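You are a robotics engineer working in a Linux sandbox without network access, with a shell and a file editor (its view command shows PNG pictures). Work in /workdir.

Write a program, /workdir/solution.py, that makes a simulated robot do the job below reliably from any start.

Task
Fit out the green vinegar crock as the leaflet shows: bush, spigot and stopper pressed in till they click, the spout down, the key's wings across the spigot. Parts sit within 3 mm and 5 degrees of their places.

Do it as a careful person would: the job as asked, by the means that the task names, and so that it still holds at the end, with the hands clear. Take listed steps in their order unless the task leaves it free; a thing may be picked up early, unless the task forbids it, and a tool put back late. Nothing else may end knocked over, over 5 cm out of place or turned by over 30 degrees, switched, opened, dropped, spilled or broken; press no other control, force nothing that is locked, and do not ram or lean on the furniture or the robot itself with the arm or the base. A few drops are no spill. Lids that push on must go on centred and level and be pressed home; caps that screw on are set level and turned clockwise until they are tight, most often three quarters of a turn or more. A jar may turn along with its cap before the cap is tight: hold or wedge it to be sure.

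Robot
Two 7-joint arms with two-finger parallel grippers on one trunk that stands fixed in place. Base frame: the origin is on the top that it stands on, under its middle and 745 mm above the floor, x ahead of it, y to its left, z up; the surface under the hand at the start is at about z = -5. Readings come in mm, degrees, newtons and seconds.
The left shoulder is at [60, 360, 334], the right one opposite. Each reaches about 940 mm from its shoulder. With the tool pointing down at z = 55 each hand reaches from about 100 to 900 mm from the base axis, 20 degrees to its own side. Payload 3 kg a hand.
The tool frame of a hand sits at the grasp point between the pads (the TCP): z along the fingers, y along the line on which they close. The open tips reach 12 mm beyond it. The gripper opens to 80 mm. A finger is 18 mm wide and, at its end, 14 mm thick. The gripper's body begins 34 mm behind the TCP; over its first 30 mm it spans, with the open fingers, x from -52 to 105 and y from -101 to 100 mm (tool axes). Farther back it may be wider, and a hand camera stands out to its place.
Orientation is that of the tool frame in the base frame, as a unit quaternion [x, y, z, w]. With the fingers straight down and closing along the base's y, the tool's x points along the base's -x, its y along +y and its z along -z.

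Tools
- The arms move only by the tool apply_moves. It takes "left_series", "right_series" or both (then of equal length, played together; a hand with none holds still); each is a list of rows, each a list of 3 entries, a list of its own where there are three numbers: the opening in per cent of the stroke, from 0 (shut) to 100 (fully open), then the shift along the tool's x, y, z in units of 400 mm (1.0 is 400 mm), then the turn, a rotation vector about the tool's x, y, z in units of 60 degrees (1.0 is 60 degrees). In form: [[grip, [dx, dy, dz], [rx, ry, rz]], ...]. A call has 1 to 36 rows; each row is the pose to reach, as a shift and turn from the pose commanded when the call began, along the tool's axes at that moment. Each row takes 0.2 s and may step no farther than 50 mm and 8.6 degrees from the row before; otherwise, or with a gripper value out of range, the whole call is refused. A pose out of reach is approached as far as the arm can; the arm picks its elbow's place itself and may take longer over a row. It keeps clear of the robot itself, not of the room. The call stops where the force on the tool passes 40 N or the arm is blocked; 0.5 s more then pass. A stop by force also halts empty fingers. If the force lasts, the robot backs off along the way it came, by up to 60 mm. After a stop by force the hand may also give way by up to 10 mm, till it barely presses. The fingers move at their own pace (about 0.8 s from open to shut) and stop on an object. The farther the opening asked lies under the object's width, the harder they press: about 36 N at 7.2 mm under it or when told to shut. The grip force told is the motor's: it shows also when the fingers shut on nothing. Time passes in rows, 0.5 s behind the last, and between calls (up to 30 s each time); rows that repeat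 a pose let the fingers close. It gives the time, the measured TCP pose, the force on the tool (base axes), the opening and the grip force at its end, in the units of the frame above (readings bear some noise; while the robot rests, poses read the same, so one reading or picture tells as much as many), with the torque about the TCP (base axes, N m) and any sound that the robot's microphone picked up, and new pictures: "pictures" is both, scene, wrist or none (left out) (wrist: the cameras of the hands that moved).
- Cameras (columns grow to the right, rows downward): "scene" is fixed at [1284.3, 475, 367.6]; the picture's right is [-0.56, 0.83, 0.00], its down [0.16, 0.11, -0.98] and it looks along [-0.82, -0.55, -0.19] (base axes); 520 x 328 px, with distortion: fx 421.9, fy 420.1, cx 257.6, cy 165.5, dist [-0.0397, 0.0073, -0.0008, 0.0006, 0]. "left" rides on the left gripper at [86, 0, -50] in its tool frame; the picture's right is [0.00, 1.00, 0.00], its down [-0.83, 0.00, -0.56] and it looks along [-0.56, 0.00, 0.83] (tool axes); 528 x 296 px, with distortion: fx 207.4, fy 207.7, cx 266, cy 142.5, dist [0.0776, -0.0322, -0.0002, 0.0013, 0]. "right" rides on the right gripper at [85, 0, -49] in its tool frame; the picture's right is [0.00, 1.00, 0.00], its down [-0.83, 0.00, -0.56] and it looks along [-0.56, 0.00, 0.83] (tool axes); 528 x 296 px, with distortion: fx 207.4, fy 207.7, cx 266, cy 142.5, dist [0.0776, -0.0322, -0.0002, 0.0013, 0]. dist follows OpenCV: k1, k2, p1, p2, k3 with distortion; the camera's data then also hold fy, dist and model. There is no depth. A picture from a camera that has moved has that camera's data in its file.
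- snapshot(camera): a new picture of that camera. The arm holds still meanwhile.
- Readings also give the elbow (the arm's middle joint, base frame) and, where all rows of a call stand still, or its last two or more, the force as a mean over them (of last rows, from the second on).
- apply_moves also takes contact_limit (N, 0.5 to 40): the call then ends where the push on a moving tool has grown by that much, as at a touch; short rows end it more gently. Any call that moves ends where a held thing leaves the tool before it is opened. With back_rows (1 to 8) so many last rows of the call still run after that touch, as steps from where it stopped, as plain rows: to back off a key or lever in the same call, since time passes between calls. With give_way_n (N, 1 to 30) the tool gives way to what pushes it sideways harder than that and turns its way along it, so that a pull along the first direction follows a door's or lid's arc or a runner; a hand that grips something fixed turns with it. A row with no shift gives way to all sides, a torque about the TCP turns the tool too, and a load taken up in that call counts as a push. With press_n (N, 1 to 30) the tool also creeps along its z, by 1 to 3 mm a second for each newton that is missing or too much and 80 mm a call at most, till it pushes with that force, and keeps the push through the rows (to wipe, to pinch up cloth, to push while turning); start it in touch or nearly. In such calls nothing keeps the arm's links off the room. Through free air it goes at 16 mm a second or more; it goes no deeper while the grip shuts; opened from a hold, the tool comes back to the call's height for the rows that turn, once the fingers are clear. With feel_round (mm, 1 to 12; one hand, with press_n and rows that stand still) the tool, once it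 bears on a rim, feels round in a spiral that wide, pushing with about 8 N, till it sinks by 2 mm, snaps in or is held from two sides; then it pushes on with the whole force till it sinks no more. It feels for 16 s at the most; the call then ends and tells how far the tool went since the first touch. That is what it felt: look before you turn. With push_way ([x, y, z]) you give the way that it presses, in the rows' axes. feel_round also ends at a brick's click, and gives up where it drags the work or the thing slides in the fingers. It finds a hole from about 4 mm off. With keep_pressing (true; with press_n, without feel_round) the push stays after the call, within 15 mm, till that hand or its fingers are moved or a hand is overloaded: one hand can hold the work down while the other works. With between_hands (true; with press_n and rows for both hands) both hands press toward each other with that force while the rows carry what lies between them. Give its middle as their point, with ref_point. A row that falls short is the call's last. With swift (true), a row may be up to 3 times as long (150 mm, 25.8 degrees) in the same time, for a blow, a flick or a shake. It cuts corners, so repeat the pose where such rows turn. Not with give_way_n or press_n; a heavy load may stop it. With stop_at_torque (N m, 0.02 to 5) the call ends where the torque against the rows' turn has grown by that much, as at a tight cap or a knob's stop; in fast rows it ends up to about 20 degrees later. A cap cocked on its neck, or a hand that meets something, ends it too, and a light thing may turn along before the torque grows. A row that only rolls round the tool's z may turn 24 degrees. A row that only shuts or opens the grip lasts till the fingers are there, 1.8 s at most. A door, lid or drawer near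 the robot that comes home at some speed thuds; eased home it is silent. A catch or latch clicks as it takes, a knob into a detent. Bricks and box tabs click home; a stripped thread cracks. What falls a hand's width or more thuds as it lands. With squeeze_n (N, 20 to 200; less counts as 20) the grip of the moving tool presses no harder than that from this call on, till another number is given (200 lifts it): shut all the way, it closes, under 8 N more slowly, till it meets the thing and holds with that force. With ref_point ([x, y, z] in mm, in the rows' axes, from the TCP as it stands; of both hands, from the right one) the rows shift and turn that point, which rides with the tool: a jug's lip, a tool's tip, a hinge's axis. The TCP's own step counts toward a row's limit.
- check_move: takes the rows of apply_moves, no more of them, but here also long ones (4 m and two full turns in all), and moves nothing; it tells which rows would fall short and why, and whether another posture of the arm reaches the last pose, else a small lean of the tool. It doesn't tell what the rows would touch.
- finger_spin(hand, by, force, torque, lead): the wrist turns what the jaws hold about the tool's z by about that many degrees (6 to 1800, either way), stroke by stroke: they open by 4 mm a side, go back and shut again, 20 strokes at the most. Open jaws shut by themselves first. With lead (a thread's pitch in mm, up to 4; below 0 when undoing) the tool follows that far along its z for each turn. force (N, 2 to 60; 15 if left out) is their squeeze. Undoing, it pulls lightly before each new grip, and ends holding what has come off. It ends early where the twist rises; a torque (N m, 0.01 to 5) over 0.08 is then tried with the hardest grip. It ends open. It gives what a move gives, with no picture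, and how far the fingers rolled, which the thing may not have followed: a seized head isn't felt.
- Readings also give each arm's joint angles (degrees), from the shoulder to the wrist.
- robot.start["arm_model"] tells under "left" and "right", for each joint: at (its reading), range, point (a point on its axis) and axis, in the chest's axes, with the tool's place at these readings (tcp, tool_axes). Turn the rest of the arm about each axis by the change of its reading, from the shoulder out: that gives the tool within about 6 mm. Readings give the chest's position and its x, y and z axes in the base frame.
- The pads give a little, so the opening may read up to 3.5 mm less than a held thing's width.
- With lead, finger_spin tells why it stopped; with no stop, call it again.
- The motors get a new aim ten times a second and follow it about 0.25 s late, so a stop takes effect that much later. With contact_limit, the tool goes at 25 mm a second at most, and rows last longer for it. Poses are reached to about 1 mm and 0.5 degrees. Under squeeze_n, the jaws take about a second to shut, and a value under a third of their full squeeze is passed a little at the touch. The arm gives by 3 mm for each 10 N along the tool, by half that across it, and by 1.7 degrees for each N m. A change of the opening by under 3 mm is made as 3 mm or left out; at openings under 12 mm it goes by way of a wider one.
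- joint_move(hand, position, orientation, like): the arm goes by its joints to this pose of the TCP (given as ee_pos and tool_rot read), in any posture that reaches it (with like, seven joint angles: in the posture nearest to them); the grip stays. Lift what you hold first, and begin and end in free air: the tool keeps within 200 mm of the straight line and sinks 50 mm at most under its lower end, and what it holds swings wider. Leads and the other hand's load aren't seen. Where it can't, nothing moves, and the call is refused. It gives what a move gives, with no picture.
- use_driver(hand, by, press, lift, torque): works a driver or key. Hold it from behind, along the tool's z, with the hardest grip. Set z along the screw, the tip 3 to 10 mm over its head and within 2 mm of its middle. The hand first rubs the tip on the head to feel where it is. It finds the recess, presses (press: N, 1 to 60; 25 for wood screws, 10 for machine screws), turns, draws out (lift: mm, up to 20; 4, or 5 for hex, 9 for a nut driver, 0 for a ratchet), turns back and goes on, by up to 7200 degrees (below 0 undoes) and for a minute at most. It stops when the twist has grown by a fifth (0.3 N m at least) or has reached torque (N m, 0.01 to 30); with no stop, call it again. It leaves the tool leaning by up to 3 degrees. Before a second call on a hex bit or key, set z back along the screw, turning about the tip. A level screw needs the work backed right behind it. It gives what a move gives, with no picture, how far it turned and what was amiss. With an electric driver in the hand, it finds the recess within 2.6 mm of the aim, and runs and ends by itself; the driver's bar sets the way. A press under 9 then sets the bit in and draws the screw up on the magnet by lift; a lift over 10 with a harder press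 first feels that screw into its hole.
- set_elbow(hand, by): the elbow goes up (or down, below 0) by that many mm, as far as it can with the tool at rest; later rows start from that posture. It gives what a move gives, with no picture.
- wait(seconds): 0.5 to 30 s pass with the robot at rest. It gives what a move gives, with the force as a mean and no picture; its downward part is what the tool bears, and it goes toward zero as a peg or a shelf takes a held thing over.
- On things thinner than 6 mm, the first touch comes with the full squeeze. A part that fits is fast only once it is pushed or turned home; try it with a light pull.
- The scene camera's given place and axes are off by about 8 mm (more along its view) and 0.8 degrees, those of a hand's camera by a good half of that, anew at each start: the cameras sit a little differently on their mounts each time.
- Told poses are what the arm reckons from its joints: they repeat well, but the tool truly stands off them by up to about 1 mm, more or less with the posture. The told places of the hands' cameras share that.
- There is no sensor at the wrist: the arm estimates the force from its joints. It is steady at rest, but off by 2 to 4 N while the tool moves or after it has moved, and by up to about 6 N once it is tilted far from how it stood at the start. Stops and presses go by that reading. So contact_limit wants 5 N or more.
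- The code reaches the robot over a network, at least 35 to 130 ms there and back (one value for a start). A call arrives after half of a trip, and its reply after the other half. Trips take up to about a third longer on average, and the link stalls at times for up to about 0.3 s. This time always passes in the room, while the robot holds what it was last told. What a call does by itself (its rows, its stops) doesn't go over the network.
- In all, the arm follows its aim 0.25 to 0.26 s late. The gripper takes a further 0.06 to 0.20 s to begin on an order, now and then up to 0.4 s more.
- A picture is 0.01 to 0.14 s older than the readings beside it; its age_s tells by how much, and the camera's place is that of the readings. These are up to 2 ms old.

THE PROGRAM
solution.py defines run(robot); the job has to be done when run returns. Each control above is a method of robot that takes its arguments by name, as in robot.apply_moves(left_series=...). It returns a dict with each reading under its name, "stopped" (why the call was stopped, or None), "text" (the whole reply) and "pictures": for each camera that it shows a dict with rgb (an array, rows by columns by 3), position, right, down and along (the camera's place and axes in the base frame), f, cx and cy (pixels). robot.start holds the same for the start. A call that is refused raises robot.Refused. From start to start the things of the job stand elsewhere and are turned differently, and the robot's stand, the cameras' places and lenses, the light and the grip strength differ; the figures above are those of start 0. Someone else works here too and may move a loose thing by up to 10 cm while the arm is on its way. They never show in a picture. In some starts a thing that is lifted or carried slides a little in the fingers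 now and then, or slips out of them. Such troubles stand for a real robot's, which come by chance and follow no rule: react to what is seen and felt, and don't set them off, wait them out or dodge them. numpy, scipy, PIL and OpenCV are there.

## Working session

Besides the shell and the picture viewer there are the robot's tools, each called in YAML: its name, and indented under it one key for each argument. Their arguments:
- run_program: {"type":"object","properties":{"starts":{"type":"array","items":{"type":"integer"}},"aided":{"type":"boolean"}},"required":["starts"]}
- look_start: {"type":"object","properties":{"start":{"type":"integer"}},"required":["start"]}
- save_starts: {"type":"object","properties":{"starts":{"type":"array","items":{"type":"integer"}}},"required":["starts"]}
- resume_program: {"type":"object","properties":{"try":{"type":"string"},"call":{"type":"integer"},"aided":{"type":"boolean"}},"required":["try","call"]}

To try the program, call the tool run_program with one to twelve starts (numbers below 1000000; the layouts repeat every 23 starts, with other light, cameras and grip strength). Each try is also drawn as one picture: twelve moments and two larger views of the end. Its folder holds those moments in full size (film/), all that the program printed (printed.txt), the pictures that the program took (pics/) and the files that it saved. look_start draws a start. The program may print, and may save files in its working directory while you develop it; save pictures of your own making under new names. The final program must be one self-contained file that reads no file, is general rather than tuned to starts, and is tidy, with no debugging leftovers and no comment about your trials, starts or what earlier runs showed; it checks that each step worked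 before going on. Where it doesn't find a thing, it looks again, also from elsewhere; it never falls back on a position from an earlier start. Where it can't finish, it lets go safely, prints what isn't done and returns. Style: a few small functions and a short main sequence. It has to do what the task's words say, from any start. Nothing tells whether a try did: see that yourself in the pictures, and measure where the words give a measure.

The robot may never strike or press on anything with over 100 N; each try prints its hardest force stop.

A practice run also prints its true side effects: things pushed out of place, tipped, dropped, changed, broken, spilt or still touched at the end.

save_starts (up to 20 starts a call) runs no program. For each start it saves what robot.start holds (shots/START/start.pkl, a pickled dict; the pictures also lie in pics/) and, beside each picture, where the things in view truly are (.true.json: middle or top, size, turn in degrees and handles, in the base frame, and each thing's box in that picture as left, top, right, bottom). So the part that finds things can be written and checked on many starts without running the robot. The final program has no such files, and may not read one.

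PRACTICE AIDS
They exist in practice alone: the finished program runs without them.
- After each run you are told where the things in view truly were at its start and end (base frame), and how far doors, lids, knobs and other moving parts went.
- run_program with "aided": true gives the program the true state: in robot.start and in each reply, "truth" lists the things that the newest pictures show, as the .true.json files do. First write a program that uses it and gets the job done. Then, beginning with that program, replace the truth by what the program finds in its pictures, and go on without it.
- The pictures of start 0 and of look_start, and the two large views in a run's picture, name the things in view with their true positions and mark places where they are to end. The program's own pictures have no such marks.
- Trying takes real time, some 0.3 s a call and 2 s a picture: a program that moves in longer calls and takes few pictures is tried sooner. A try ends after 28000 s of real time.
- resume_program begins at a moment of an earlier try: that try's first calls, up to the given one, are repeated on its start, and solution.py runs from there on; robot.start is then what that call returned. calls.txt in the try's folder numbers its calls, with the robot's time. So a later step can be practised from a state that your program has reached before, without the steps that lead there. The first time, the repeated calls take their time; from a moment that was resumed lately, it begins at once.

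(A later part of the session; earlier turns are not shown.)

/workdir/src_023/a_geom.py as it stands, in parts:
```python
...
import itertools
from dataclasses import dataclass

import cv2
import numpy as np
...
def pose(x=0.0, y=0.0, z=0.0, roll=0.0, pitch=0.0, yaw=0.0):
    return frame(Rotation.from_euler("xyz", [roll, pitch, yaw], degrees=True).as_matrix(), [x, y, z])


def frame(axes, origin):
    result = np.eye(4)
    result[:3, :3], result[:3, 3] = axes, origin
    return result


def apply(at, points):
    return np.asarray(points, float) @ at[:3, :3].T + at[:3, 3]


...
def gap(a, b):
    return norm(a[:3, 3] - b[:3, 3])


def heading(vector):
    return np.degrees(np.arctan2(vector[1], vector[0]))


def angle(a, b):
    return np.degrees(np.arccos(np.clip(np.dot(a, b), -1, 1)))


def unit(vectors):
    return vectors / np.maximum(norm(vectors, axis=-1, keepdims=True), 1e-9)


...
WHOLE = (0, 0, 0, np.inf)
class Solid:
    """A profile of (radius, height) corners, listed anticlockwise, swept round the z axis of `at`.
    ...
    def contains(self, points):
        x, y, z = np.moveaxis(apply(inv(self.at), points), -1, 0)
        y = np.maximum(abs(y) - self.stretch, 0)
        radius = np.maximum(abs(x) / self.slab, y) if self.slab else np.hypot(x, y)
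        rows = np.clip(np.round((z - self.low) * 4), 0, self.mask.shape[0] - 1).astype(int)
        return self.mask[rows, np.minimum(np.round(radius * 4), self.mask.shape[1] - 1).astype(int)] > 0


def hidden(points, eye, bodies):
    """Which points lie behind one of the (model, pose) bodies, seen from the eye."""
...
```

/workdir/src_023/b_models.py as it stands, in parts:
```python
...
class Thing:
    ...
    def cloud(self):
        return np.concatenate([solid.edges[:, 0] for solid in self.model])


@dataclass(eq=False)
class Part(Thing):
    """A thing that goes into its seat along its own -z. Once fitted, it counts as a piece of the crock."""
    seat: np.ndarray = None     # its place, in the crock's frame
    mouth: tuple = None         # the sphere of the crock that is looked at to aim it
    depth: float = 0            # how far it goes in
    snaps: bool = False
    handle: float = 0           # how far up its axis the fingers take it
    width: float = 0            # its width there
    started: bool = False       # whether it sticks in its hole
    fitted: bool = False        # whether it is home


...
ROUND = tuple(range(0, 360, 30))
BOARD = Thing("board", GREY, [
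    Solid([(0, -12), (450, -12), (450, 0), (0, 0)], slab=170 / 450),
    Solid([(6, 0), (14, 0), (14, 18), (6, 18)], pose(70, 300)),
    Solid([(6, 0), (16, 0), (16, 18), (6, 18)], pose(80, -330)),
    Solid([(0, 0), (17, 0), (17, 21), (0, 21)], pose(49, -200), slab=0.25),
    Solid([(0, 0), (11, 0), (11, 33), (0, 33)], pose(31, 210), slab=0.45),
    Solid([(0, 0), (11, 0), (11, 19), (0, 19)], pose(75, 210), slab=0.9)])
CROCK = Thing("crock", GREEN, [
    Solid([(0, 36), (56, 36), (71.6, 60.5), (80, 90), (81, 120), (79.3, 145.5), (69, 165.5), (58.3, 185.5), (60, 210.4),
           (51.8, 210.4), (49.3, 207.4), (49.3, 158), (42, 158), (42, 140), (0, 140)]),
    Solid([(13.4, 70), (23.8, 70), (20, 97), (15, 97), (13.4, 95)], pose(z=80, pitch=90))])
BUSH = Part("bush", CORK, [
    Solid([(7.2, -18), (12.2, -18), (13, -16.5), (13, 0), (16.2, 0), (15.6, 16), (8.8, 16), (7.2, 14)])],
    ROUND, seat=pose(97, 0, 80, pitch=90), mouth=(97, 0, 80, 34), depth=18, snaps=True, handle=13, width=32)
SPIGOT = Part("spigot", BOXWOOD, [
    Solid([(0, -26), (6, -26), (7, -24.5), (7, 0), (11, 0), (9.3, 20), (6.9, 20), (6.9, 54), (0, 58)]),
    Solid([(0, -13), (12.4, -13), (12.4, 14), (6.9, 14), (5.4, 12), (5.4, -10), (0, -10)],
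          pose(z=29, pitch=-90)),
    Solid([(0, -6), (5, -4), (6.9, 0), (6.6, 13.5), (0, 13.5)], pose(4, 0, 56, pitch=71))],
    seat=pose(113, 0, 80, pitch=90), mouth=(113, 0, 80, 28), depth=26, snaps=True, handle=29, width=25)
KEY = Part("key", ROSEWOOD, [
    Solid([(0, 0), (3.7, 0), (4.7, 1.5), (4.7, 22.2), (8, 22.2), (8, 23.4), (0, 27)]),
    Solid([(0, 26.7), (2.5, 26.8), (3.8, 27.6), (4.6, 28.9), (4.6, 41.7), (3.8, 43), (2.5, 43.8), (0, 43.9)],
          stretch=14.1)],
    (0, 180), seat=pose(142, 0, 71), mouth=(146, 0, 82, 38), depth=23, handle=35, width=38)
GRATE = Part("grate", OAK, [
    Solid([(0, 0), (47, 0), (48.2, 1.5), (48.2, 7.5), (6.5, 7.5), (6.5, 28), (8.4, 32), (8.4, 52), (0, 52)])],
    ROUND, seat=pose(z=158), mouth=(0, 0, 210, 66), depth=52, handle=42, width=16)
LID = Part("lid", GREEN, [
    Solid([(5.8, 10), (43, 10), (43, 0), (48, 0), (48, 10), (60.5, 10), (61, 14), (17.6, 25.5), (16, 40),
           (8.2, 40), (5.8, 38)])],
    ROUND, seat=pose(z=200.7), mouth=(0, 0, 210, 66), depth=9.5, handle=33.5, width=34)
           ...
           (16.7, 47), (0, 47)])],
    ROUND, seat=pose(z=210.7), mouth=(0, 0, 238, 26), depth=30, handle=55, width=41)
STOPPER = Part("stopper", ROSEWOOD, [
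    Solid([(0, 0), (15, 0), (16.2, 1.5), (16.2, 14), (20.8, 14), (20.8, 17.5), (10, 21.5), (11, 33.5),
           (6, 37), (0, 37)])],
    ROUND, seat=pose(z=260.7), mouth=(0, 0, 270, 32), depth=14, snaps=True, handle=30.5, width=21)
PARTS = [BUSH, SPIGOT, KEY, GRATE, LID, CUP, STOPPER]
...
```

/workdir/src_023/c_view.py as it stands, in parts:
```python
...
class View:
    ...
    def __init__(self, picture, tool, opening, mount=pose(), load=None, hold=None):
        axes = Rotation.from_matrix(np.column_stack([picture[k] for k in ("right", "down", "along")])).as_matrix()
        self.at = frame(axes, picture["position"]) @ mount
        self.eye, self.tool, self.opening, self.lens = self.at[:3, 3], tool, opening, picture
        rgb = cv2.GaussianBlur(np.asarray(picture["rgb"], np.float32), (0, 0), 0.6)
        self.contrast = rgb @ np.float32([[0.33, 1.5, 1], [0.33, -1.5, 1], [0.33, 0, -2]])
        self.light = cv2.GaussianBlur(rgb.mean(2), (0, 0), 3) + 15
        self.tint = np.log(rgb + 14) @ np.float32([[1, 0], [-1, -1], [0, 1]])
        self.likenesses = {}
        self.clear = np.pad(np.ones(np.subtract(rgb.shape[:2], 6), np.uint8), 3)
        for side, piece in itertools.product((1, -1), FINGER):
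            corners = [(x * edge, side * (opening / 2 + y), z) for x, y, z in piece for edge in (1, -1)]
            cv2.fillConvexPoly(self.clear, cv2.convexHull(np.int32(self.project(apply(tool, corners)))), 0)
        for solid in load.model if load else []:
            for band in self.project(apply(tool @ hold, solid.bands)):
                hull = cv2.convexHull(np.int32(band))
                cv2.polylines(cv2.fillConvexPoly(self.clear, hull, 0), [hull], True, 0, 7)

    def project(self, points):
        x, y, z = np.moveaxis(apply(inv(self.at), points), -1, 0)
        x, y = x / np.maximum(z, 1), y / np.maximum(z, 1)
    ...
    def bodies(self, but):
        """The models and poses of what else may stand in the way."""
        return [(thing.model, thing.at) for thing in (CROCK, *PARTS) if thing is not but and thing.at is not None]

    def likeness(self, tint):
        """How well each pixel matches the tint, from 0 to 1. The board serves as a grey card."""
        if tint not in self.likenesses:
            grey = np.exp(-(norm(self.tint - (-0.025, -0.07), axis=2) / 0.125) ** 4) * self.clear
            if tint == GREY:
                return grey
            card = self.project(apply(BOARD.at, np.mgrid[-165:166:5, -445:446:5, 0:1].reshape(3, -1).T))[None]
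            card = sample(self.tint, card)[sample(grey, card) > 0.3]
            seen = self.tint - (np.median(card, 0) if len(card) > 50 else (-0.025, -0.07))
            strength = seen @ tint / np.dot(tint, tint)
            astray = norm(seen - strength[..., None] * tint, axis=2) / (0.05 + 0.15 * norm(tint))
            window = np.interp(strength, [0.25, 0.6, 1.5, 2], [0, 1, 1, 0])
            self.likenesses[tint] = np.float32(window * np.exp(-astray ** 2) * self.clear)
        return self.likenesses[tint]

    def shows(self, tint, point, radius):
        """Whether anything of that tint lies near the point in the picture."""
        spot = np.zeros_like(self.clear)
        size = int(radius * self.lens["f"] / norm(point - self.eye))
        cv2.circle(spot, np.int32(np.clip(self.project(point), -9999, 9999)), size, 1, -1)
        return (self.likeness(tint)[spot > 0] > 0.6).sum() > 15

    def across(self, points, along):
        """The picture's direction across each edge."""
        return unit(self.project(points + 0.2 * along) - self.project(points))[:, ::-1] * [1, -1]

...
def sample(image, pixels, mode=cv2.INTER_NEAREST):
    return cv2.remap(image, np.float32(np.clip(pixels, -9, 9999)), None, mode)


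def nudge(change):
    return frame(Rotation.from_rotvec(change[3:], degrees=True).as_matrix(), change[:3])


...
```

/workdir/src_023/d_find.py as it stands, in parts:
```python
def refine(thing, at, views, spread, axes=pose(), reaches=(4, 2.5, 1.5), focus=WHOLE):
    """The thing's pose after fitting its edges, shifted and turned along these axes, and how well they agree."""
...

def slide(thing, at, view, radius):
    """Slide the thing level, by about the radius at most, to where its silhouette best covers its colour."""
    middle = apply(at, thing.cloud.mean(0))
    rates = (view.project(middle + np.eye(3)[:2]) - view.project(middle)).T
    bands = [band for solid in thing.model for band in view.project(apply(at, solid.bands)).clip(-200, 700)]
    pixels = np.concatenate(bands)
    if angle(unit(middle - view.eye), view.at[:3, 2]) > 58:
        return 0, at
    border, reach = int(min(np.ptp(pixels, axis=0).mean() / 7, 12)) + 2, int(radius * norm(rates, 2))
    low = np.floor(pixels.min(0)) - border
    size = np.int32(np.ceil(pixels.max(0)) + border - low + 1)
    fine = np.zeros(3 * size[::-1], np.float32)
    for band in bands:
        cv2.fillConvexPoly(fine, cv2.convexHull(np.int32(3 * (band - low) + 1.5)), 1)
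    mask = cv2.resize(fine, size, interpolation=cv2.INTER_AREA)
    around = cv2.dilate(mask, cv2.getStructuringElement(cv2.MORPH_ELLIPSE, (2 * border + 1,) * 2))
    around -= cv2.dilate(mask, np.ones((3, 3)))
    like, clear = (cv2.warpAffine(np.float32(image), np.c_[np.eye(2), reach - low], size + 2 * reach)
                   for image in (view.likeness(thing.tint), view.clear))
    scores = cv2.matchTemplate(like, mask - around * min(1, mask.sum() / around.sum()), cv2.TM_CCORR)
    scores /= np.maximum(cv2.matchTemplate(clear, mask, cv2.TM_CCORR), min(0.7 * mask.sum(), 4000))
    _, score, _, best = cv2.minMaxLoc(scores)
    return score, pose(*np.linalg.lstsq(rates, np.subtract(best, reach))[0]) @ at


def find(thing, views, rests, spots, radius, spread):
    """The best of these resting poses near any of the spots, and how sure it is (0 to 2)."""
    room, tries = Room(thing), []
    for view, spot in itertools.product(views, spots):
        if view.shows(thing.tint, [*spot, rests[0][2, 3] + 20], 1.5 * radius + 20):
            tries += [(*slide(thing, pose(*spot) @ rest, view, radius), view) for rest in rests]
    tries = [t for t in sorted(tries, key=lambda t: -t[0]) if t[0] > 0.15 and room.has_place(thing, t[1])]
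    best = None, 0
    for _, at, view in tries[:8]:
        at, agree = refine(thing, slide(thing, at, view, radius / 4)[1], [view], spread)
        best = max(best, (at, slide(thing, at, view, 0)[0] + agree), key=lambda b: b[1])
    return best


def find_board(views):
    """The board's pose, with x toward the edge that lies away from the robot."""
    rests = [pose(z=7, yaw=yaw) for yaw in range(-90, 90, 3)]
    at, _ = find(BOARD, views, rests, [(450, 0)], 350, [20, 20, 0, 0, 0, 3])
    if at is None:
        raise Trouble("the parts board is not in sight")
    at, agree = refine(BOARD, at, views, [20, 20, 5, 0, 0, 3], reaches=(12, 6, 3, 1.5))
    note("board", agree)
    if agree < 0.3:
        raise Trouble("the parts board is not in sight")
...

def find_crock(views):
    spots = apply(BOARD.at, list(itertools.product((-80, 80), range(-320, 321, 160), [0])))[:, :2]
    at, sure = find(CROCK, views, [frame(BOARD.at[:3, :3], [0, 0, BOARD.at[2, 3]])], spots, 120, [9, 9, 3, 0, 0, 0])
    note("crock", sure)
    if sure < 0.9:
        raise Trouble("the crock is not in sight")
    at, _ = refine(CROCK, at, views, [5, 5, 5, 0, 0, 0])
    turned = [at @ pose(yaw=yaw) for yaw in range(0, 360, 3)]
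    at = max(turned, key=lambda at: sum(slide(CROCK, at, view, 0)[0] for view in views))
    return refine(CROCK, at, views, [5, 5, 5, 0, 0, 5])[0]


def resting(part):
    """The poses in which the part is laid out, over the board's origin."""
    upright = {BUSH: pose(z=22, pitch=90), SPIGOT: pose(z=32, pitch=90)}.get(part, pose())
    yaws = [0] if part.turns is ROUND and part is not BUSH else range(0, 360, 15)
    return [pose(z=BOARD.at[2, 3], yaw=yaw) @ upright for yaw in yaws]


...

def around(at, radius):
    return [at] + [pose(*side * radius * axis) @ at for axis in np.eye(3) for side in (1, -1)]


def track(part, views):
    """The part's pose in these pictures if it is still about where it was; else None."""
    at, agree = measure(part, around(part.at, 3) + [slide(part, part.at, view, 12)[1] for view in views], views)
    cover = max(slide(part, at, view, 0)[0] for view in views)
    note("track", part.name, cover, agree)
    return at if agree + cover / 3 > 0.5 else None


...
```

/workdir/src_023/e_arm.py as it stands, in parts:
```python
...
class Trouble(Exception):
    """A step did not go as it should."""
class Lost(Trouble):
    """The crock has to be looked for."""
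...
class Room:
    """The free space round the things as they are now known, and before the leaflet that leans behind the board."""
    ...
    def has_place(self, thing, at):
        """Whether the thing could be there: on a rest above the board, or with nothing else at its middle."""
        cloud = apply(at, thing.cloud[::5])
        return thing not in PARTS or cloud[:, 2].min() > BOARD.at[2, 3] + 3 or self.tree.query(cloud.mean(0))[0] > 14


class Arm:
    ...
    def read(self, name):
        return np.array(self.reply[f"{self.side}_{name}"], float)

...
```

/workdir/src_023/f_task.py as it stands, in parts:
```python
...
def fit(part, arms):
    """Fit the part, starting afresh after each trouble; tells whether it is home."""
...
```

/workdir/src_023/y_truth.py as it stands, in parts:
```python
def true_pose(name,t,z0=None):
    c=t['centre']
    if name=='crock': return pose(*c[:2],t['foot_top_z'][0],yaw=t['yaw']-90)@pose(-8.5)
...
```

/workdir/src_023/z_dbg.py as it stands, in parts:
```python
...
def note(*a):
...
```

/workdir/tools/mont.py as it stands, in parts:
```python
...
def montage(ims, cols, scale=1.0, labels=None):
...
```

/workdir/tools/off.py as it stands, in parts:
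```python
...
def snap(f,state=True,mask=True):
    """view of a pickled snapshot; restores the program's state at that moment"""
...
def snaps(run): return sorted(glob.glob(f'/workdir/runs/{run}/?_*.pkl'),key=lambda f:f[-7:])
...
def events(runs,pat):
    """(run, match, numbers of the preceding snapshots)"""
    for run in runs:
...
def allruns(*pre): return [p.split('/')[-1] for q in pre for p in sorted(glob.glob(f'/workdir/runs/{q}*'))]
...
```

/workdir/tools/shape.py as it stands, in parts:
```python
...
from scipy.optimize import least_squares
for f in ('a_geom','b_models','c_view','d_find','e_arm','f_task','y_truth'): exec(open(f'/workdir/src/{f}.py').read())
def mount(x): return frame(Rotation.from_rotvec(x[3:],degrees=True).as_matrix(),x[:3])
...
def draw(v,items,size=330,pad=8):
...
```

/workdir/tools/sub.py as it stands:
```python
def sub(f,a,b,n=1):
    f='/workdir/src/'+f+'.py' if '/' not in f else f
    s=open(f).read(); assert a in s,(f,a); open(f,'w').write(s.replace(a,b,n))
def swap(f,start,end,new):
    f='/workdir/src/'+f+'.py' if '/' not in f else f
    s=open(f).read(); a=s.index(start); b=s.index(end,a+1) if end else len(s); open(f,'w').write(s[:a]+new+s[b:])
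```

View /workdir/v/a.png

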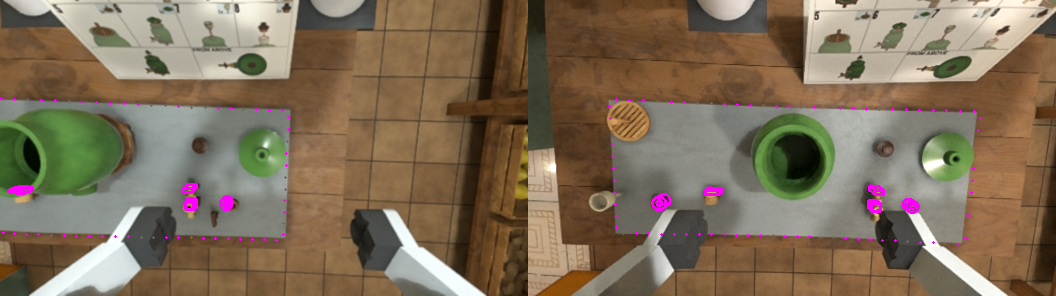

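```bash
cd /workdir && cat > /tmp/k3.py <<'E'
exec(open('/workdir/tools/off.py').read())
from scipy.spatial import ConvexHull
for p in PARTS:
    G=np.mgrid[-62:63,-62:63,-30:70].reshape(3,-1).T.astype(float)
    ins=np.any([s.contains(G) for s in p.model],0); c=G[ins].mean(0)
    V=np.concatenate([s.bands.reshape(-1,3) for s in p.model]); h=ConvexHull(V); E=h.equations
    H=-(E@[*c,1]); F=c+H[:,None]*E[:,:3]; st=(np.c_[F,np.ones(len(F))]@E.T).max(1)<0.001
    seen=set(); out=[]
    for n,hh in zip(E[st,:3],H[st]):
        tilt=round(angle(-n,[0,0,1])); spin=0 if p.turns is ROUND else round(-heading(n))
        k=(tilt//3,spin//6)
        if k not in seen: seen.add(k); out.append((tilt,spin,round(float(hh),1)))
    print(p.name,c.round(1),sorted(out))
ims=[]
for run,m,ns in events(allruns('024'),r'# FALLEN (\w+)'):
    v=snap(f'{run}:{ns[-1]}'); n=m.group(1); t=v.truth.get(n)
    if t and t['tilt'] not in (0,) :
        print(run,ns[-2:],n,t['centre'],t['yaw'],t['tilt'],t['foot_top_z'],round(BOARD.at[2,3]))
        c=v.project(t['centre']); im=cv2.getRectSubPix(np.ascontiguousarray(v.lens['rgb'][:,:,::-1]),(120,120),tuple(c)); ims.append(cv2.resize(im,(240,240)))
cv2.imwrite('/workdir/v/a.png',montage(ims,5))
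E
OMP_NUM_THREADS=1 python3 /tmp/k3.py
```

```text
bush [0.  0.  1.1] [(0, 0, 19.1), (79, 0, 16.1), (92, 0, 16.1), (180, 0, 14.9)]
spigot [ 0.7  0.  22. ] [(0, 0, 48.0), (82, -7, 13.3), (82, 0, 13.3), (82, 7, 13.3), (87, -90, 12.0), (87, 90, 12.0), (90, 180, 14.7)]
key [ 0.   0.  29.4] [(0, 0, 29.4), (63, -90, 16.8), (63, 90, 16.8), (90, -90, 18.7), (90, 90, 18.7), (100, -180, 6.7), (100, 0, 6.7), (178, -180, 14.5), (178, 0, 14.5)]
grate [0.  0.  7.3] [(0, 0, 7.3), (90, 0, 48.1), (132, 0, 36.0), (180, 0, 44.7)]
lid [ 0.   0.  15.4] [(0, 0, 15.4), (180, 0, 24.6)]
cup [ 0.   0.  42.2] [(0, 0, 42.2), (72, 0, 17.8), (180, 0, 21.8)]
stopper [ 0.   0.  14.6] [(0, 0, 14.6), (70, 0, 19.7), (90, 0, 20.8), (121, 0, 19.2), (180, 0, 22.4)]
024_start13 [112, 114] spigot [598.0, 217.0, 39.0] 83.0 90 [21.0, 56.0] 11
024_start13 [135, 137] bush [605.0, -275.0, 26.0] 172.0 80 [5.0, 46.0] 11
024_start15 [49, 51] cup [434.0, -495.0, 13.0] -176.0 87 [-18.0, 45.0] 7
024_start15 [72, 74] stopper [410.0, 147.0, 24.0] 132.0 122 [-11.0, 59.0] 7
024_start15 [130, 132] spigot [622.0, 142.0, 35.0] 75.0 90 [18.0, 52.0] 7
024_start15 [154, 156] bush [549.0, -267.0, 23.0] 152.0 180 [6.0, 40.0] 7
024_start18 [114, 116] spigot [571.0, 21.0, 36.0] 71.0 90 [18.0, 53.0] 8
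024_start18 [138, 140] bush [491.0, -376.0, 29.0] 142.0 80 [5.0, 52.0] 8
024_start3 [70, 72] stopper [472.0, 184.0, 23.0] -56.0 122 [-12.0, 57.0] 6
024_start3 [90, 92] key [671.0, 298.0, 13.0] 67.0 98 [2.0, 24.0] 6
024_start3 [111, 113] spigot [622.0, 141.0, 34.0] 83.0 90 [17.0, 51.0] 6
024_start3 [134, 136] bush [579.0, -264.0, 24.0] 100.0 101 [2.0, 45.0] 6
024_start7 [108, 110] spigot [611.0, 152.0, 16.0] 69.0 87 [1.0, 31.0] 4
024_start7 [130, 132] bush [452.0, -204.0, 20.0] 89.0 80 [-3.0, 42.0] 4
```

View /workdir/v/a.png

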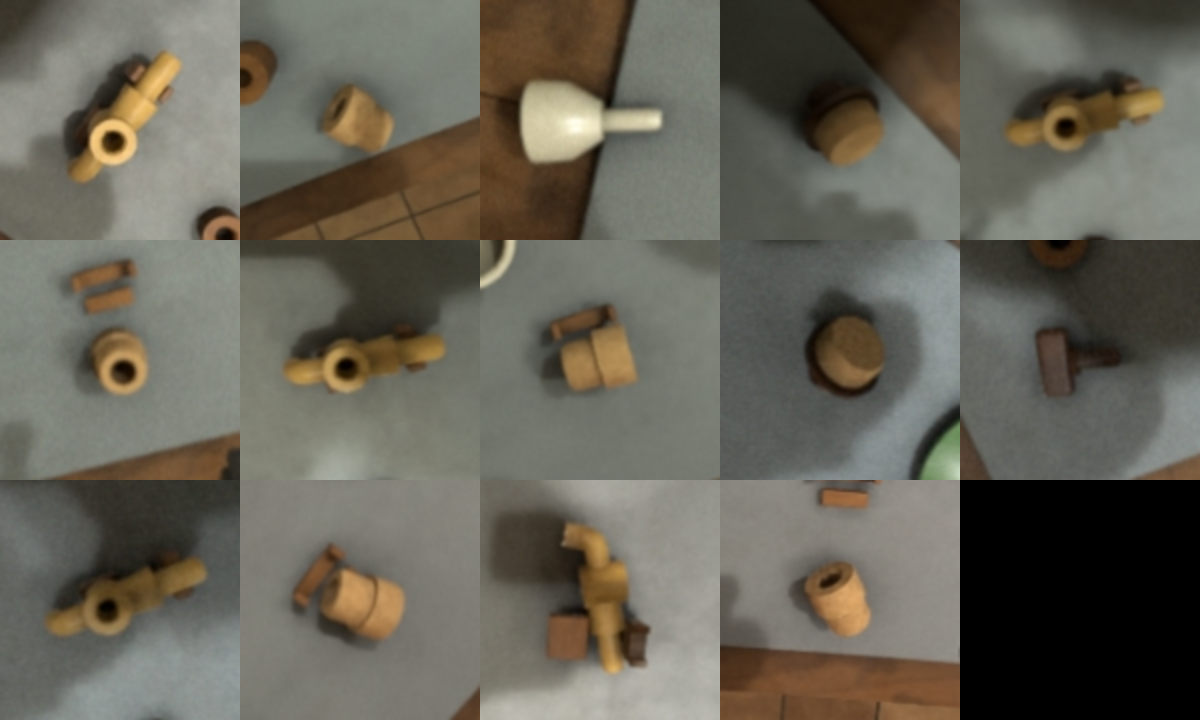

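```bash
cd /workdir && cp -r src src_024 && cat > /tmp/e1.py <<'E'
exec(open('/workdir/tools/sub.py').read())
sub('c_view','''                cv2.polylines(cv2.fillConvexPoly(self.clear, hull, 0), [hull], True, 0, 7)
''','''                cv2.polylines(cv2.fillConvexPoly(self.clear, hull, 0), [hull], True, 0, 7)
        self.grain = grain(self.contrast)
        self.grain *= (self.clear / (norm(self.grain, axis=2) + (self.light / 8) ** 2))[..., None]
''')
sub('c_view','''def nudge(change):''','''def grain(image):
    """The edge at each pixel, as a vector at twice its angle: dark on light is the same as light on dark."""
    dx, dy = (np.atleast_3d(cv2.Scharr(image, -1, *order)) / 16 for order in ((1, 0), (0, 1)))
    return np.dstack([(dx * dx - dy * dy).sum(2), (2 * dx * dy).sum(2)])


def nudge(change):''')
swap('d_find','def slide(','def find(','''def slide(thing, at, view, radius):
    """Slide the thing level, by about the radius at most, to where its silhouette best matches in colour and edges."""
    middle = apply(at, thing.cloud.mean(0))
    if angle(unit(middle - view.eye), view.at[:3, 2]) > 58:
        return 0, at
    rates = (view.project(middle + np.eye(3)[:2]) - view.project(middle)).T
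    bands = [band for solid in thing.model for band in view.project(apply(at, solid.bands)).clip(-200, 700)]
    pixels = np.concatenate(bands)
    border, reach = int(min(np.ptp(pixels, axis=0).mean() / 7, 12)) + 2, int(radius * norm(rates, 2))
    low = np.floor(pixels.min(0)) - border
    size = np.int32(np.ceil(pixels.max(0)) + border - low + 1)
    fine = np.zeros(3 * size[::-1], np.float32)
    for band in bands:
        cv2.fillConvexPoly(fine, cv2.convexHull(np.int32(3 * (band - low) + 1.5)), 1)
    mask = cv2.resize(fine, size, interpolation=cv2.INTER_AREA)
    ring = cv2.dilate(mask, cv2.getStructuringElement(cv2.MORPH_ELLIPSE, (2 * border + 1,) * 2))
    ring -= cv2.dilate(mask, np.ones((3, 3)))
    edges = grain(mask) * mask.sum() / norm(grain(mask), axis=2).sum()
    seen, clear = (cv2.warpAffine(np.float32(image), np.c_[np.eye(2), reach - low], size + 2 * reach)
                   for image in (np.dstack([view.likeness(thing.tint), view.grain]), view.clear))
    scores = cv2.matchTemplate(seen, np.dstack([mask - ring * min(1, mask.sum() / ring.sum()), edges]), cv2.TM_CCORR)
    scores /= 2 * np.maximum(cv2.matchTemplate(clear, mask, cv2.TM_CCORR), min(0.7 * mask.sum(), 4000))
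    _, score, _, best = cv2.minMaxLoc(scores)
    return score, pose(*np.linalg.lstsq(rates, np.subtract(best, reach))[0]) @ at


''')
E
python3 /tmp/e1.py && cat > /tmp/k4.py <<'E'
exec(open('/workdir/tools/off.py').read())
import time
shape.note=lambda *a:None; shape.check=lambda *a,**k:None
def cands(thing,views,rests):
    spots = apply(BOARD.at, list(itertools.product(range(-180, 181, 90), range(-450, 451, 90), [0])))[:, :2]
    room, tries = Room(thing), []; radius=60
    for view, spot in itertools.product(views, spots):
        if view.shows(thing.tint, [*spot, rests[0][2, 3] + 20], 1.5 * radius + 20):
            tries += [(*slide(thing, pose(*spot) @ rest, view, radius), view) for rest in rests]
    n=len(tries)
    tries = [t for t in sorted(tries, key=lambda t: -t[0]) if t[0] > 0.15 and room.has_place(thing, t[1])]
    return tries,n
for run in allruns('024')+allruns('023'):
    ev=list(events([run],r'# find '))
    if not ev: continue
    ns=ev[0][2]; vs=[snap(f'{run}:{n}') for n in (ns[-4],ns[-3],ns[-1])]
    T={}
    for v in vs: T.update(v.truth)
    for p in PARTS: p.at=true_pose(p.name,T[p.name]) if p.name in T else None
    for p in (KEY,STOPPER):
        t0=time.time(); tr,n=cands(p,vs,resting(p)); dt=time.time()-t0
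        out=[]
        for good in (True,False):
            L=[(i,t) for i,t in enumerate(tr) if (gap(t[1],p.at)<15)==good][:8]; best=(0,0,0)
            for i,(s,at,v) in L:
                at,ag=refine(p,slide(p,at,v,15)[1],[v],[5,5,0,0,0,10]); c=slide(p,at,v,0)[0]; best=max(best,(c+ag,c,ag))
            out.append((L[0][0] if L else -1,np.round(best,2)))
        print(run,p.name,n,'%.1fs'%dt,'true',*out[0],'false',*out[1])
E
OMP_NUM_THREADS=1 python3 /tmp/k4.py
```

```text
024_start13 key 2304 8.2s true 36 [1.4 0.5 0.9] false 0 [0.72 0.42 0.3 ]
024_start13 stopper 96 0.4s true 0 [1.37 0.64 0.73] false 5 [0.6  0.31 0.29]
024_start15 key 2280 7.9s true 114 [1.19 0.28 0.91] false 0 [0.83 0.4  0.43]
024_start15 stopper 95 0.4s true 0 [1.46 0.77 0.69] false 4 [1.17 0.53 0.64]
024_start18 key 2184 8.0s true 0 [1.69 0.78 0.91] false 20 [0.8  0.41 0.39]
024_start18 stopper 91 0.4s true 0 [1.49 0.8  0.68] false 2 [0.64 0.4  0.25]
024_start3 key 2112 7.6s true 0 [1.55 0.67 0.88] false 32 [0.59 0.38 0.2 ]
024_start3 stopper 88 0.4s true 0 [1.39 0.72 0.66] false 3 [1.24 0.49 0.75]
024_start7 key 2280 7.9s true 2 [1.28 0.48 0.8 ] false 0 [0.71 0.39 0.31]
024_start7 stopper 95 0.4s true 0 [1.48 0.8  0.67] false 5 [1.43 0.72 0.7 ]
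023_start0 key 2136 7.6s true 0 [1.43 0.56 0.87] false 10 [0.64 0.39 0.25]
023_start0 stopper 89 0.4s true 0 [1.19 0.62 0.57] false 2 [0.5  0.33 0.17]
023_start1 key 2208 8.1s true 0 [1.71 0.76 0.95] false 22 [0.81 0.27 0.54]
023_start1 stopper 92 0.4s true 0 [1.52 0.8  0.72] false 2 [1.07 0.4  0.67]
023_start10 key 2160 7.5s true 0 [1.7  0.76 0.94] false 34 [0.62 0.38 0.23]
023_start10 stopper 90 0.4s true 0 [1.5  0.76 0.74] false 2 [0.69 0.47 0.23]
023_start12 key 2328 8.5s true 0 [1.38 0.58 0.8 ] false 4 [0.78 0.4  0.38]
023_start12 stopper 97 0.4s true 0 [1.52 0.75 0.77] false 5 [1.14 0.44 0.69]
023_start5 key 2232 8.0s true 0 [1.76 0.79 0.97] false 8 [0.81 0.44 0.37]
023_start5 stopper 93 0.3s true 0 [1.48 0.72 0.76] false 4 [1.24 0.42 0.82]
023_start9 key 2280 7.8s true 0 [1.49 0.65 0.84] false 28 [0.85 0.38 0.47]
023_start9 stopper 95 0.4s true 0 [1.48 0.68 0.8 ] false 5 [0.59 0.36 0.23]
```

```bash
cd /workdir && cat > /tmp/k5.py <<'E'
exec(open('/tmp/k4.py').read().split('for run in')[0])
ims=[]
for run in ['024_start15','024_start3','024_start7','023_start1','023_start12','023_start5']:
    ev=list(events([run],r'# find '))
    ns=ev[0][2]; vs=[snap(f'{run}:{n}') for n in (ns[-4],ns[-3],ns[-1])]
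    T={}
    for v in vs: T.update(v.truth)
    for p in PARTS: p.at=true_pose(p.name,T[p.name]) if p.name in T else None
    p=STOPPER; tr,n=cands(p,vs,resting(p))
    for good in (True,False):
        L=[(i,t) for i,t in enumerate(tr) if (gap(t[1],p.at)<15)==good][:8]; best=(0,0,0)
        for i,(s,at,v) in L:
            at,ag=refine(p,slide(p,at,v,15)[1],[v],[5,5,0,0,0,10]); c=slide(p,at,v,0)[0]; best=max(best,(c+ag,at,v),key=lambda b:b[0])
        print(run,good,round(best[0],2),(inv(BOARD.at)@best[1])[:3,3],round(norm(best[2].eye-best[1][:3,3]))); ims.append(draw(best[2],[(p.model,best[1])],200,14))
cv2.imwrite('/workdir/v/a.png',montage(ims,6))
E
OMP_NUM_THREADS=1 python3 /tmp/k5.py
```

```text
024_start15 True 1.46 [-132.1   211.97    0.  ] 412
024_start15 False 1.17 [  53.85 -403.74   -0.  ] 397
024_start3 True 1.39 [-140.08  222.6     0.  ] 369
024_start3 False 1.24 [ -76.63 -366.72   -0.  ] 374
024_start7 True 1.48 [-99.93 218.03   0.  ] 371
024_start7 False 1.43 [-97.28 222.85   0.  ] 441
023_start1 True 1.52 [-79.59 129.47   0.  ] 379
023_start1 False 1.07 [ 158.56 -256.25   -0.  ] 403
023_start12 True 1.52 [-111.84 -126.08   -0.  ] 390
023_start12 False 1.14 [ -28.29 -437.12   -0.  ] 403
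023_start5 True 1.48 [-49.08 164.65  -0.  ] 392
023_start5 False 1.24 [ 175.58 -330.4     0.  ] 406
```

View /workdir/v/a.png

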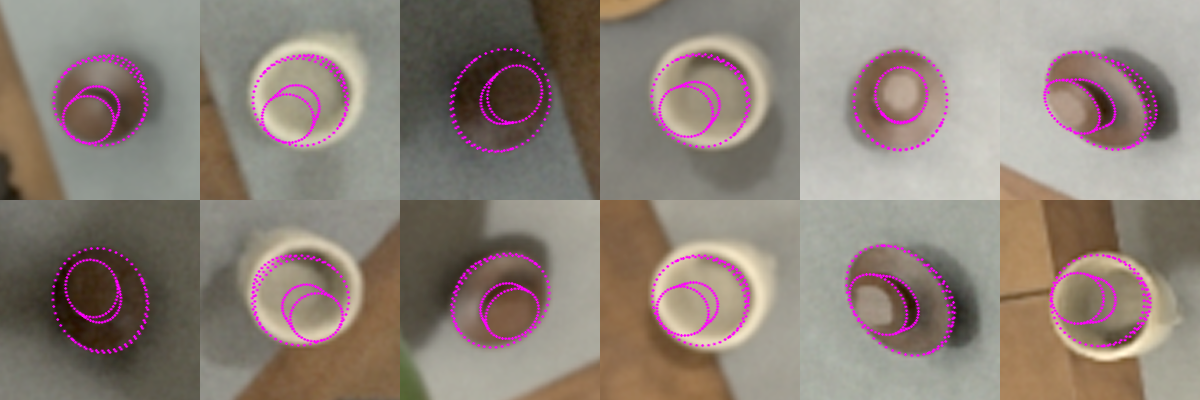

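```bash
cd /workdir && cat > /tmp/e2.py <<'E'
exec(open('/workdir/tools/sub.py').read())
# models
sub('b_models','''    started: bool = False  ''','''    lean: float = 100           # how far from its axis the hand may lean
    lies: tuple = ((0, 0),)     # the ways it can lie on the board: its axis's tilt and its turn about that axis
    spot: tuple = (0, 0, 0)     # where it was last
    strayed: bool = False       # whether it had to be looked for, and so may lie askew
    started: bool = False  ''')
sub('b_models','handle=13, width=32)','handle=13, width=32,\n    lean=180, lies=((0, 0), (79, 0), (180, 0)))')
sub('b_models','handle=29, width=25)','handle=29, width=25,\n    lean=125, lies=((0, 0), (82, 0), (87, 90), (87, -90), (90, 180)))')
sub('b_models','handle=35, width=38)','handle=35, width=38, lies=((0, 0), (98, 0)))')
sub('b_models','handle=55, width=41)','handle=55, width=41, lies=((0, 0), (72, 0)))')
sub('b_models','handle=30.5, width=21)','handle=30.5, width=21,\n    lean=90, lies=((0, 0), (70, 0), (122, 0)))')
sub('b_models','''pose(49, -200), slab=0.25),
''','''pose(49, -200), slab=0.25),
    Solid([(0, 0), (13, 0), (13, 6), (0, 6)], pose(67, -200), slab=0.3),
''')
# view
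swap('c_view','            self.likenesses[tint] = np','    def across','''            if tint[0] > 0.2:       # off the board, the table and the floor look like the wooden parts
                window *= self.board
            self.likenesses[tint] = np.float32(window * np.exp(-astray ** 2) * self.clear)
        return self.likenesses[tint]

''')
sub('c_view','''            card = self.project(apply(BOARD.at, np.mgrid[-165:166:5, -445:446:5, 0:1].reshape(3, -1).T))[None]
            card = sample(self.tint, card)[sample(grey, card) > 0.3]
''','''            top = self.project(apply(BOARD.at, np.mgrid[-168:169:8, -448:449:8, :1].reshape(3, -1).T))
            board = cv2.fillConvexPoly(np.zeros_like(self.clear), cv2.convexHull(np.int32(top.clip(-9999, 9999))), 1)
            card = self.tint[grey * board > 0.3]
''')
sub('c_view','window *= self.board','window *= board')
# find
swap('d_find','def find(','def find_crock','''def find(thing, views, rests, spots, radius, spread):
    """How sure the best match is (0 to 2) of any of these resting poses near any of the spots, and its pose."""
    room, fits = Room(thing), [(0, None)]
    tries = [(*slide(thing, pose(*spot) @ rest, view, radius), view) for view in views for spot in spots for rest in rests]
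    for score, at, view in sorted(tries, key=lambda t: -t[0]):
        if score < 0.15 or len(fits) > 16:
            break
        if room.has_place(thing, at) and not hidden(apply(at, [thing.middle]), view.eye, view.bodies(thing))[0]:
            at, agree = refine(thing, slide(thing, at, view, radius / 4)[1], [view], spread)
            fits.append((slide(thing, at, view, 0)[0] + agree, at))
    return max(fits, key=lambda fit: fit[0])


def find_board(views):
    """The board's pose, with x toward the edge that lies away from the robot."""
    sure, at = find(BOARD, views, [pose(z=7, yaw=yaw) for yaw in range(-90, 90, 3)], [(450, 0)], 350, [20, 20, 0, 0, 0, 3])
    note("board", sure)
    if sure < 0.5:
        raise Lost("the parts board is not in sight")
    return refine(BOARD, at, views, [20, 20, 5, 0, 0, 3], reaches=(12, 6, 3, 1.5))[0]


''')
sub('d_find','at, sure = find(CROCK','sure, at = find(CROCK')
sub('d_find','raise Trouble("the crock is not in sight")','raise Lost("the crock is not in sight")')
sub('d_find','apply(at, thing.cloud.mean(0))','apply(at, thing.middle)')
sub('b_models','''for solid in self.model])
''','''for solid in self.model])

    @cached_property
    def middle(self):
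        return self.cloud.mean(0)
''')
sub('a_geom','from dataclasses import dataclass\n','from dataclasses import dataclass\nfrom functools import cached_property\n')
swap('d_find','def resting(','def around','''def grounded(part, at):
    """The part's pose with these axes when it touches the plane z = 0 over the origin."""
    return frame(at[:3, :3], [0, 0, -(part.cloud @ at[2, :3]).min()])


def find_part(part, views):
    """How sure it is that the pictures show the part, as laid out or, if it has strayed, as it may have fallen."""
    rests = [{BUSH: pose(z=22, pitch=90), SPIGOT: pose(z=32, pitch=90)}.get(part, pose())]
    rests += [grounded(part, pose(pitch=tilt) @ pose(yaw=turn)) for tilt, turn in part.lies if part.strayed]
    rests = [pose(z=BOARD.at[2, 3], yaw=yaw) @ rest for rest in rests
             for yaw in range(0, 1 if part.turns is ROUND and abs(rest[2, 2]) > 0.99 else 360, 15)]
    spots = apply(BOARD.at, list(itertools.product(range(-180, 181, 90), range(-450, 451, 90), [0])))[:, :2]
    sure, at = find(part, views, rests, spots, 60, [5, 5, 0, 0, 0, 10])
    note("find", part.name, sure)
    return sure, at


def measure(thing, starts, views, focus=WHOLE, yaw=3):
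    """The best fit from any of these poses, with the height free, and how well it agrees."""
    tilt = 3 if thing in PARTS and thing.strayed and abs(starts[0][2, 2]) < 0.99 else 0
    return max((refine(thing, at, views, [4, 4, 2, tilt, tilt, yaw], reaches=(7, 4, 2.5, 1.5), focus=focus)
                for at in starts), key=lambda fit: fit[1])


''')
E
python3 /tmp/e2.py && cat > /tmp/k6.py <<'E'
exec(open('/workdir/tools/off.py').read())
import time
shape.note=lambda *a:None; shape.check=lambda *a,**k:None
def scores(thing,views,ctr):
    """best score near the true place and elsewhere"""
    out=[]; o=Room.has_place; cache={}; sl=shape.slide
    def slide2(th,at,v,r):
        k=(at.tobytes(),id(v),r)
        if k not in cache: cache[k]=sl(th,at,v,r)
        return cache[k]
    shape.slide=slide2
    out.append(find_part(thing,views))
    for good in (True,False):
        Room.has_place=lambda s,t,at: o(s,t,at) and (norm((apply(at,t.middle)-ctr)[:2])<30)==good
        out.append(find_part(thing,views))
    Room.has_place=o; shape.slide=sl; return out
if __name__=='__main__':
  for run in allruns('024')+allruns('023'):
    ev=list(events([run],r'# find '))
    vs=[snap(f) for f in snaps(run)[:8]]; vs=[vs[3],vs[7]]; N=[]
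    shape.note=lambda *a:N.append(round(float(a[1]),2)); BOARD.at=find_board(vs); find_crock(vs); shape.note=lambda *a:None
    print(run,N,end=' ')
    if not ev: print(); continue
    ns=ev[0][2]; vs=[snap(f'{run}:{n}') for n in (ns[-4],ns[-3],ns[-1])]
    T={}
    for v in vs: T.update(v.truth)
    for p in PARTS: p.at=None
    for p in sorted(PARTS, key=lambda part: -np.ptp(part.cloud, axis=0).prod()):
        o=scores(p,vs,T[p.name]['centre']); p.at=o[1][1]
        print(p.name[:3],'%.2f/%.2f'%(o[1][0],o[2][0])+('!%.2f'%o[0][0] if o[0][0]<o[1][0]-.15 else ''),end=' ')
    print(flush=True)
E
time OMP_NUM_THREADS=1 python3 /tmp/k6.py
```

```text
024_start13 [1.07, 1.58] lid 1.66/0.52 gra 1.43/1.15 cup 1.62/0.68 spi 1.69/0.88 sto 1.39/0.77 bus 1.68/1.08 key 1.39/0.92 
024_start14 [1.04, 1.48] 
024_start15 [1.24, 1.51] lid 1.60/0.67 gra 1.60/0.71 cup 1.42/0.63 spi 1.62/0.80 sto 1.47/0.61 bus 1.58/1.10 key 1.21/0.90!0.90 
024_start18 [1.29, 1.52] lid 1.63/0.61 gra 1.47/0.54 cup 1.70/0.61 spi 1.64/0.82 sto 1.49/0.75 bus 1.65/1.10 key 1.69/0.80 
024_start3 [1.23, 1.47] lid 1.61/0.72 gra 1.24/0.63 cup 1.60/0.64 spi 1.63/1.27 sto 1.41/0.74 bus 1.57/1.07 key 1.57/1.00 
024_start7 [1.1, 1.6] lid 1.63/0.56 gra 1.43/0.73 cup 1.66/0.73 spi 1.61/0.82 sto 1.48/0.71 bus 1.72/0.97 key 1.24/1.00 
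023_start0 [1.25, 1.54] lid 1.67/0.96 gra 1.42/0.70 cup 1.62/0.69 spi 1.68/0.85 sto 1.19/0.75 bus 1.65/1.10 key 1.51/0.81 
023_start1 [1.09, 1.48] lid 1.69/0.60 gra 1.46/0.66 cup 1.45/0.65 spi 1.67/0.81 sto 1.52/0.67 bus 1.51/1.07 key 1.70/0.82 
023_start10 [1.2, 1.59] lid 1.65/1.21 gra 1.45/0.51 cup 1.52/0.63 spi 1.65/0.80 sto 1.52/0.73 bus 1.65/1.12 key 1.69/0.87 
023_start12 [1.19, 1.49] lid 1.61/1.08 gra 1.53/0.42 cup 1.47/0.71 spi 1.61/0.75 sto 1.52/0.71 bus 1.50/1.17 key 1.33/0.88 
023_start5 [1.3, 1.52] lid 1.66/0.70 gra 1.55/0.69 cup 1.55/0.66 spi 1.68/0.97 sto 1.49/0.87 bus 1.72/1.21 key 1.76/0.97 
023_start9 [1.18, 1.54] lid 1.64/0.63 gra 1.46/0.44 cup 1.61/0.76 spi 1.67/0.85 sto 1.47/0.64 bus 1.63/1.11 key 1.53/1.02 
real	9m37.106s
user	9m40.121s
sys	0m1.106s
```

```bash
cd /workdir && cat > /tmp/k7.py <<'E'
__name__='x'; exec(open('/tmp/k6.py').read())
ims=[]
for run,p in [('024_start15',KEY),('024_start7',KEY),('023_start9',KEY),('024_start3',SPIGOT),('023_start5',BUSH),('023_start12',BUSH),('023_start0',BUSH),('024_start13',GRATE),('023_start10',LID)]:
    ev=list(events([run],r'# find '))
    ns=ev[0][2]; vs=[snap(f'{run}:{n}') for n in (ns[-4],ns[-3],ns[-1])]
    T={}
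    for v in vs: T.update(v.truth)
    for q in PARTS: q.at=true_pose(q.name,T[q.name])
    o=scores(p,vs,T[p.name]['centre'])
    for s,at in o[1:]:
        v=max(vs,key=lambda v:slide(p,at,v,0)[0]); print(run,p.name,round(s,2),round(slide(p,at,v,0)[0],2),(inv(BOARD.at)@at)[:2,3].round(),end=' | '); ims.append(draw(v,[(p.model,at)],200,14))
    print()
cv2.imwrite('/workdir/v/a.png',montage(ims,6))
E
cat > /tmp/k8.py <<'E'
__name__='x'; exec(open('/tmp/k6.py').read())
ims=[]
for run,m,ns in events(allruns('024'),r'# FALLEN (\w+)'):
    vs=[snap(f'{run}:{n}') for n in ns[-2:]]; n=m.group(1); t=vs[1].truth.get(n); p=THINGS[n]
    if not t or t['tilt']==0: continue
    p.strayed=True; t0=time.time()
    o=scores(p,vs[:1],t['centre']); dt=time.time()-t0; p.at=o[0][1]
    at=track(p,vs)
    print(run,n,t['tilt'],'%.2f %.2f/%.2f'%tuple(x[0] for x in o),round(dt),None if at is None else ((apply(at,(p.cloud.min(0)+p.cloud.max(0))/2)-t['centre']).round(1),round(angle(at[:3,2],[0,0,1]))),flush=True)
    ims+=[draw(vs[0],[(p.model,p.at if at is None else at)],150,10),draw(vs[0],[(p.model,o[2][1])],150,10)]
cv2.imwrite('/workdir/v/b.png',montage(ims,8))
E
(OMP_NUM_THREADS=1 python3 /tmp/k7.py > /tmp/k7.txt &) ; OMP_NUM_THREADS=1 python3 /tmp/k8.py; cat /tmp/k7.txt
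```

```text
024_start13 spigot 90 1.60 1.60/0.86 29 (array([ 1.6,  0.9, -1.2]), 89)
024_start13 bush 80 1.52 1.52/1.02 9 (array([ 0.7, -0.9, -1.5]), 80)
024_start15 cup 87 1.36 1.36/0.75 5 (array([ 0.3, -0.3,  1.6]), 83)
024_start15 stopper 122 1.40 1.40/0.61 8 (array([-0.7, -1. ,  0.7]), 122)
024_start15 spigot 90 1.56 1.56/0.68 27 (array([-0.2, -1.1,  0.2]), 90)
024_start15 bush 180 1.67 1.67/0.96 9 (array([-0. , -0.5,  0.3]), 180)
024_start18 spigot 90 1.58 1.58/0.76 28 (array([ 0.4,  0.4, -1. ]), 89)
024_start18 bush 80 1.21 1.23/0.84 9 (array([-0.4, -0.7,  0.6]), 81)
024_start3 stopper 122 1.35 1.35/0.65 9 (array([0.2, 0. , 0.8]), 121)
024_start3 key 98 1.61 1.61/0.61 7 (array([ 0.1, -0.2,  0.6]), 98)
024_start3 spigot 90 1.62 1.62/1.04 30 (array([-0.6,  0.1,  0. ]), 90)
024_start3 bush 101 1.53 1.53/0.95 10 (array([ 0.8, -1.1,  0. ]), 96)
024_start7 spigot 87 1.48 1.48/0.62 30 (array([ 0.5, -0.9, -0.6]), 85)
024_start7 bush 80 1.71 1.71/0.92 10 (array([0.2, 0.1, 0. ]), 80)
024_start15 key 1.21 0.33 [165. 291.] | 024_start15 key 0.9 0.34 [-114.  -46.] | 
024_start7 key 1.24 0.43 [157. 361.] | 024_start7 key 1.0 0.31 [-10.  41.] | 
023_start9 key 1.53 0.64 [-117.  302.] | 023_start9 key 1.02 0.34 [-115.  -42.] | 
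024_start3 spigot 1.63 0.89 [ 45. 210.] | 024_start3 spigot 1.27 0.8 [ 48. 210.] | 
023_start5 bush 1.72 0.85 [  62. -202.] | 023_start5 bush 1.21 0.61 [-107. -344.] | 
023_start12 bush 1.5 0.85 [  57. -198.] | 023_start12 bush 1.17 0.6 [  76. -329.] | 
023_start0 bush 1.65 0.88 [  57. -198.] | 023_start0 bush 1.1 0.54 [  75. -327.] | 
024_start13 grate 1.43 0.82 [  68. -429.] | 024_start13 grate 1.15 0.81 [  69. -430.] | 
023_start10 lid 1.65 0.91 [-41. 421.] | 023_start10 lid 1.21 0.83 [-37. 414.] | 
```

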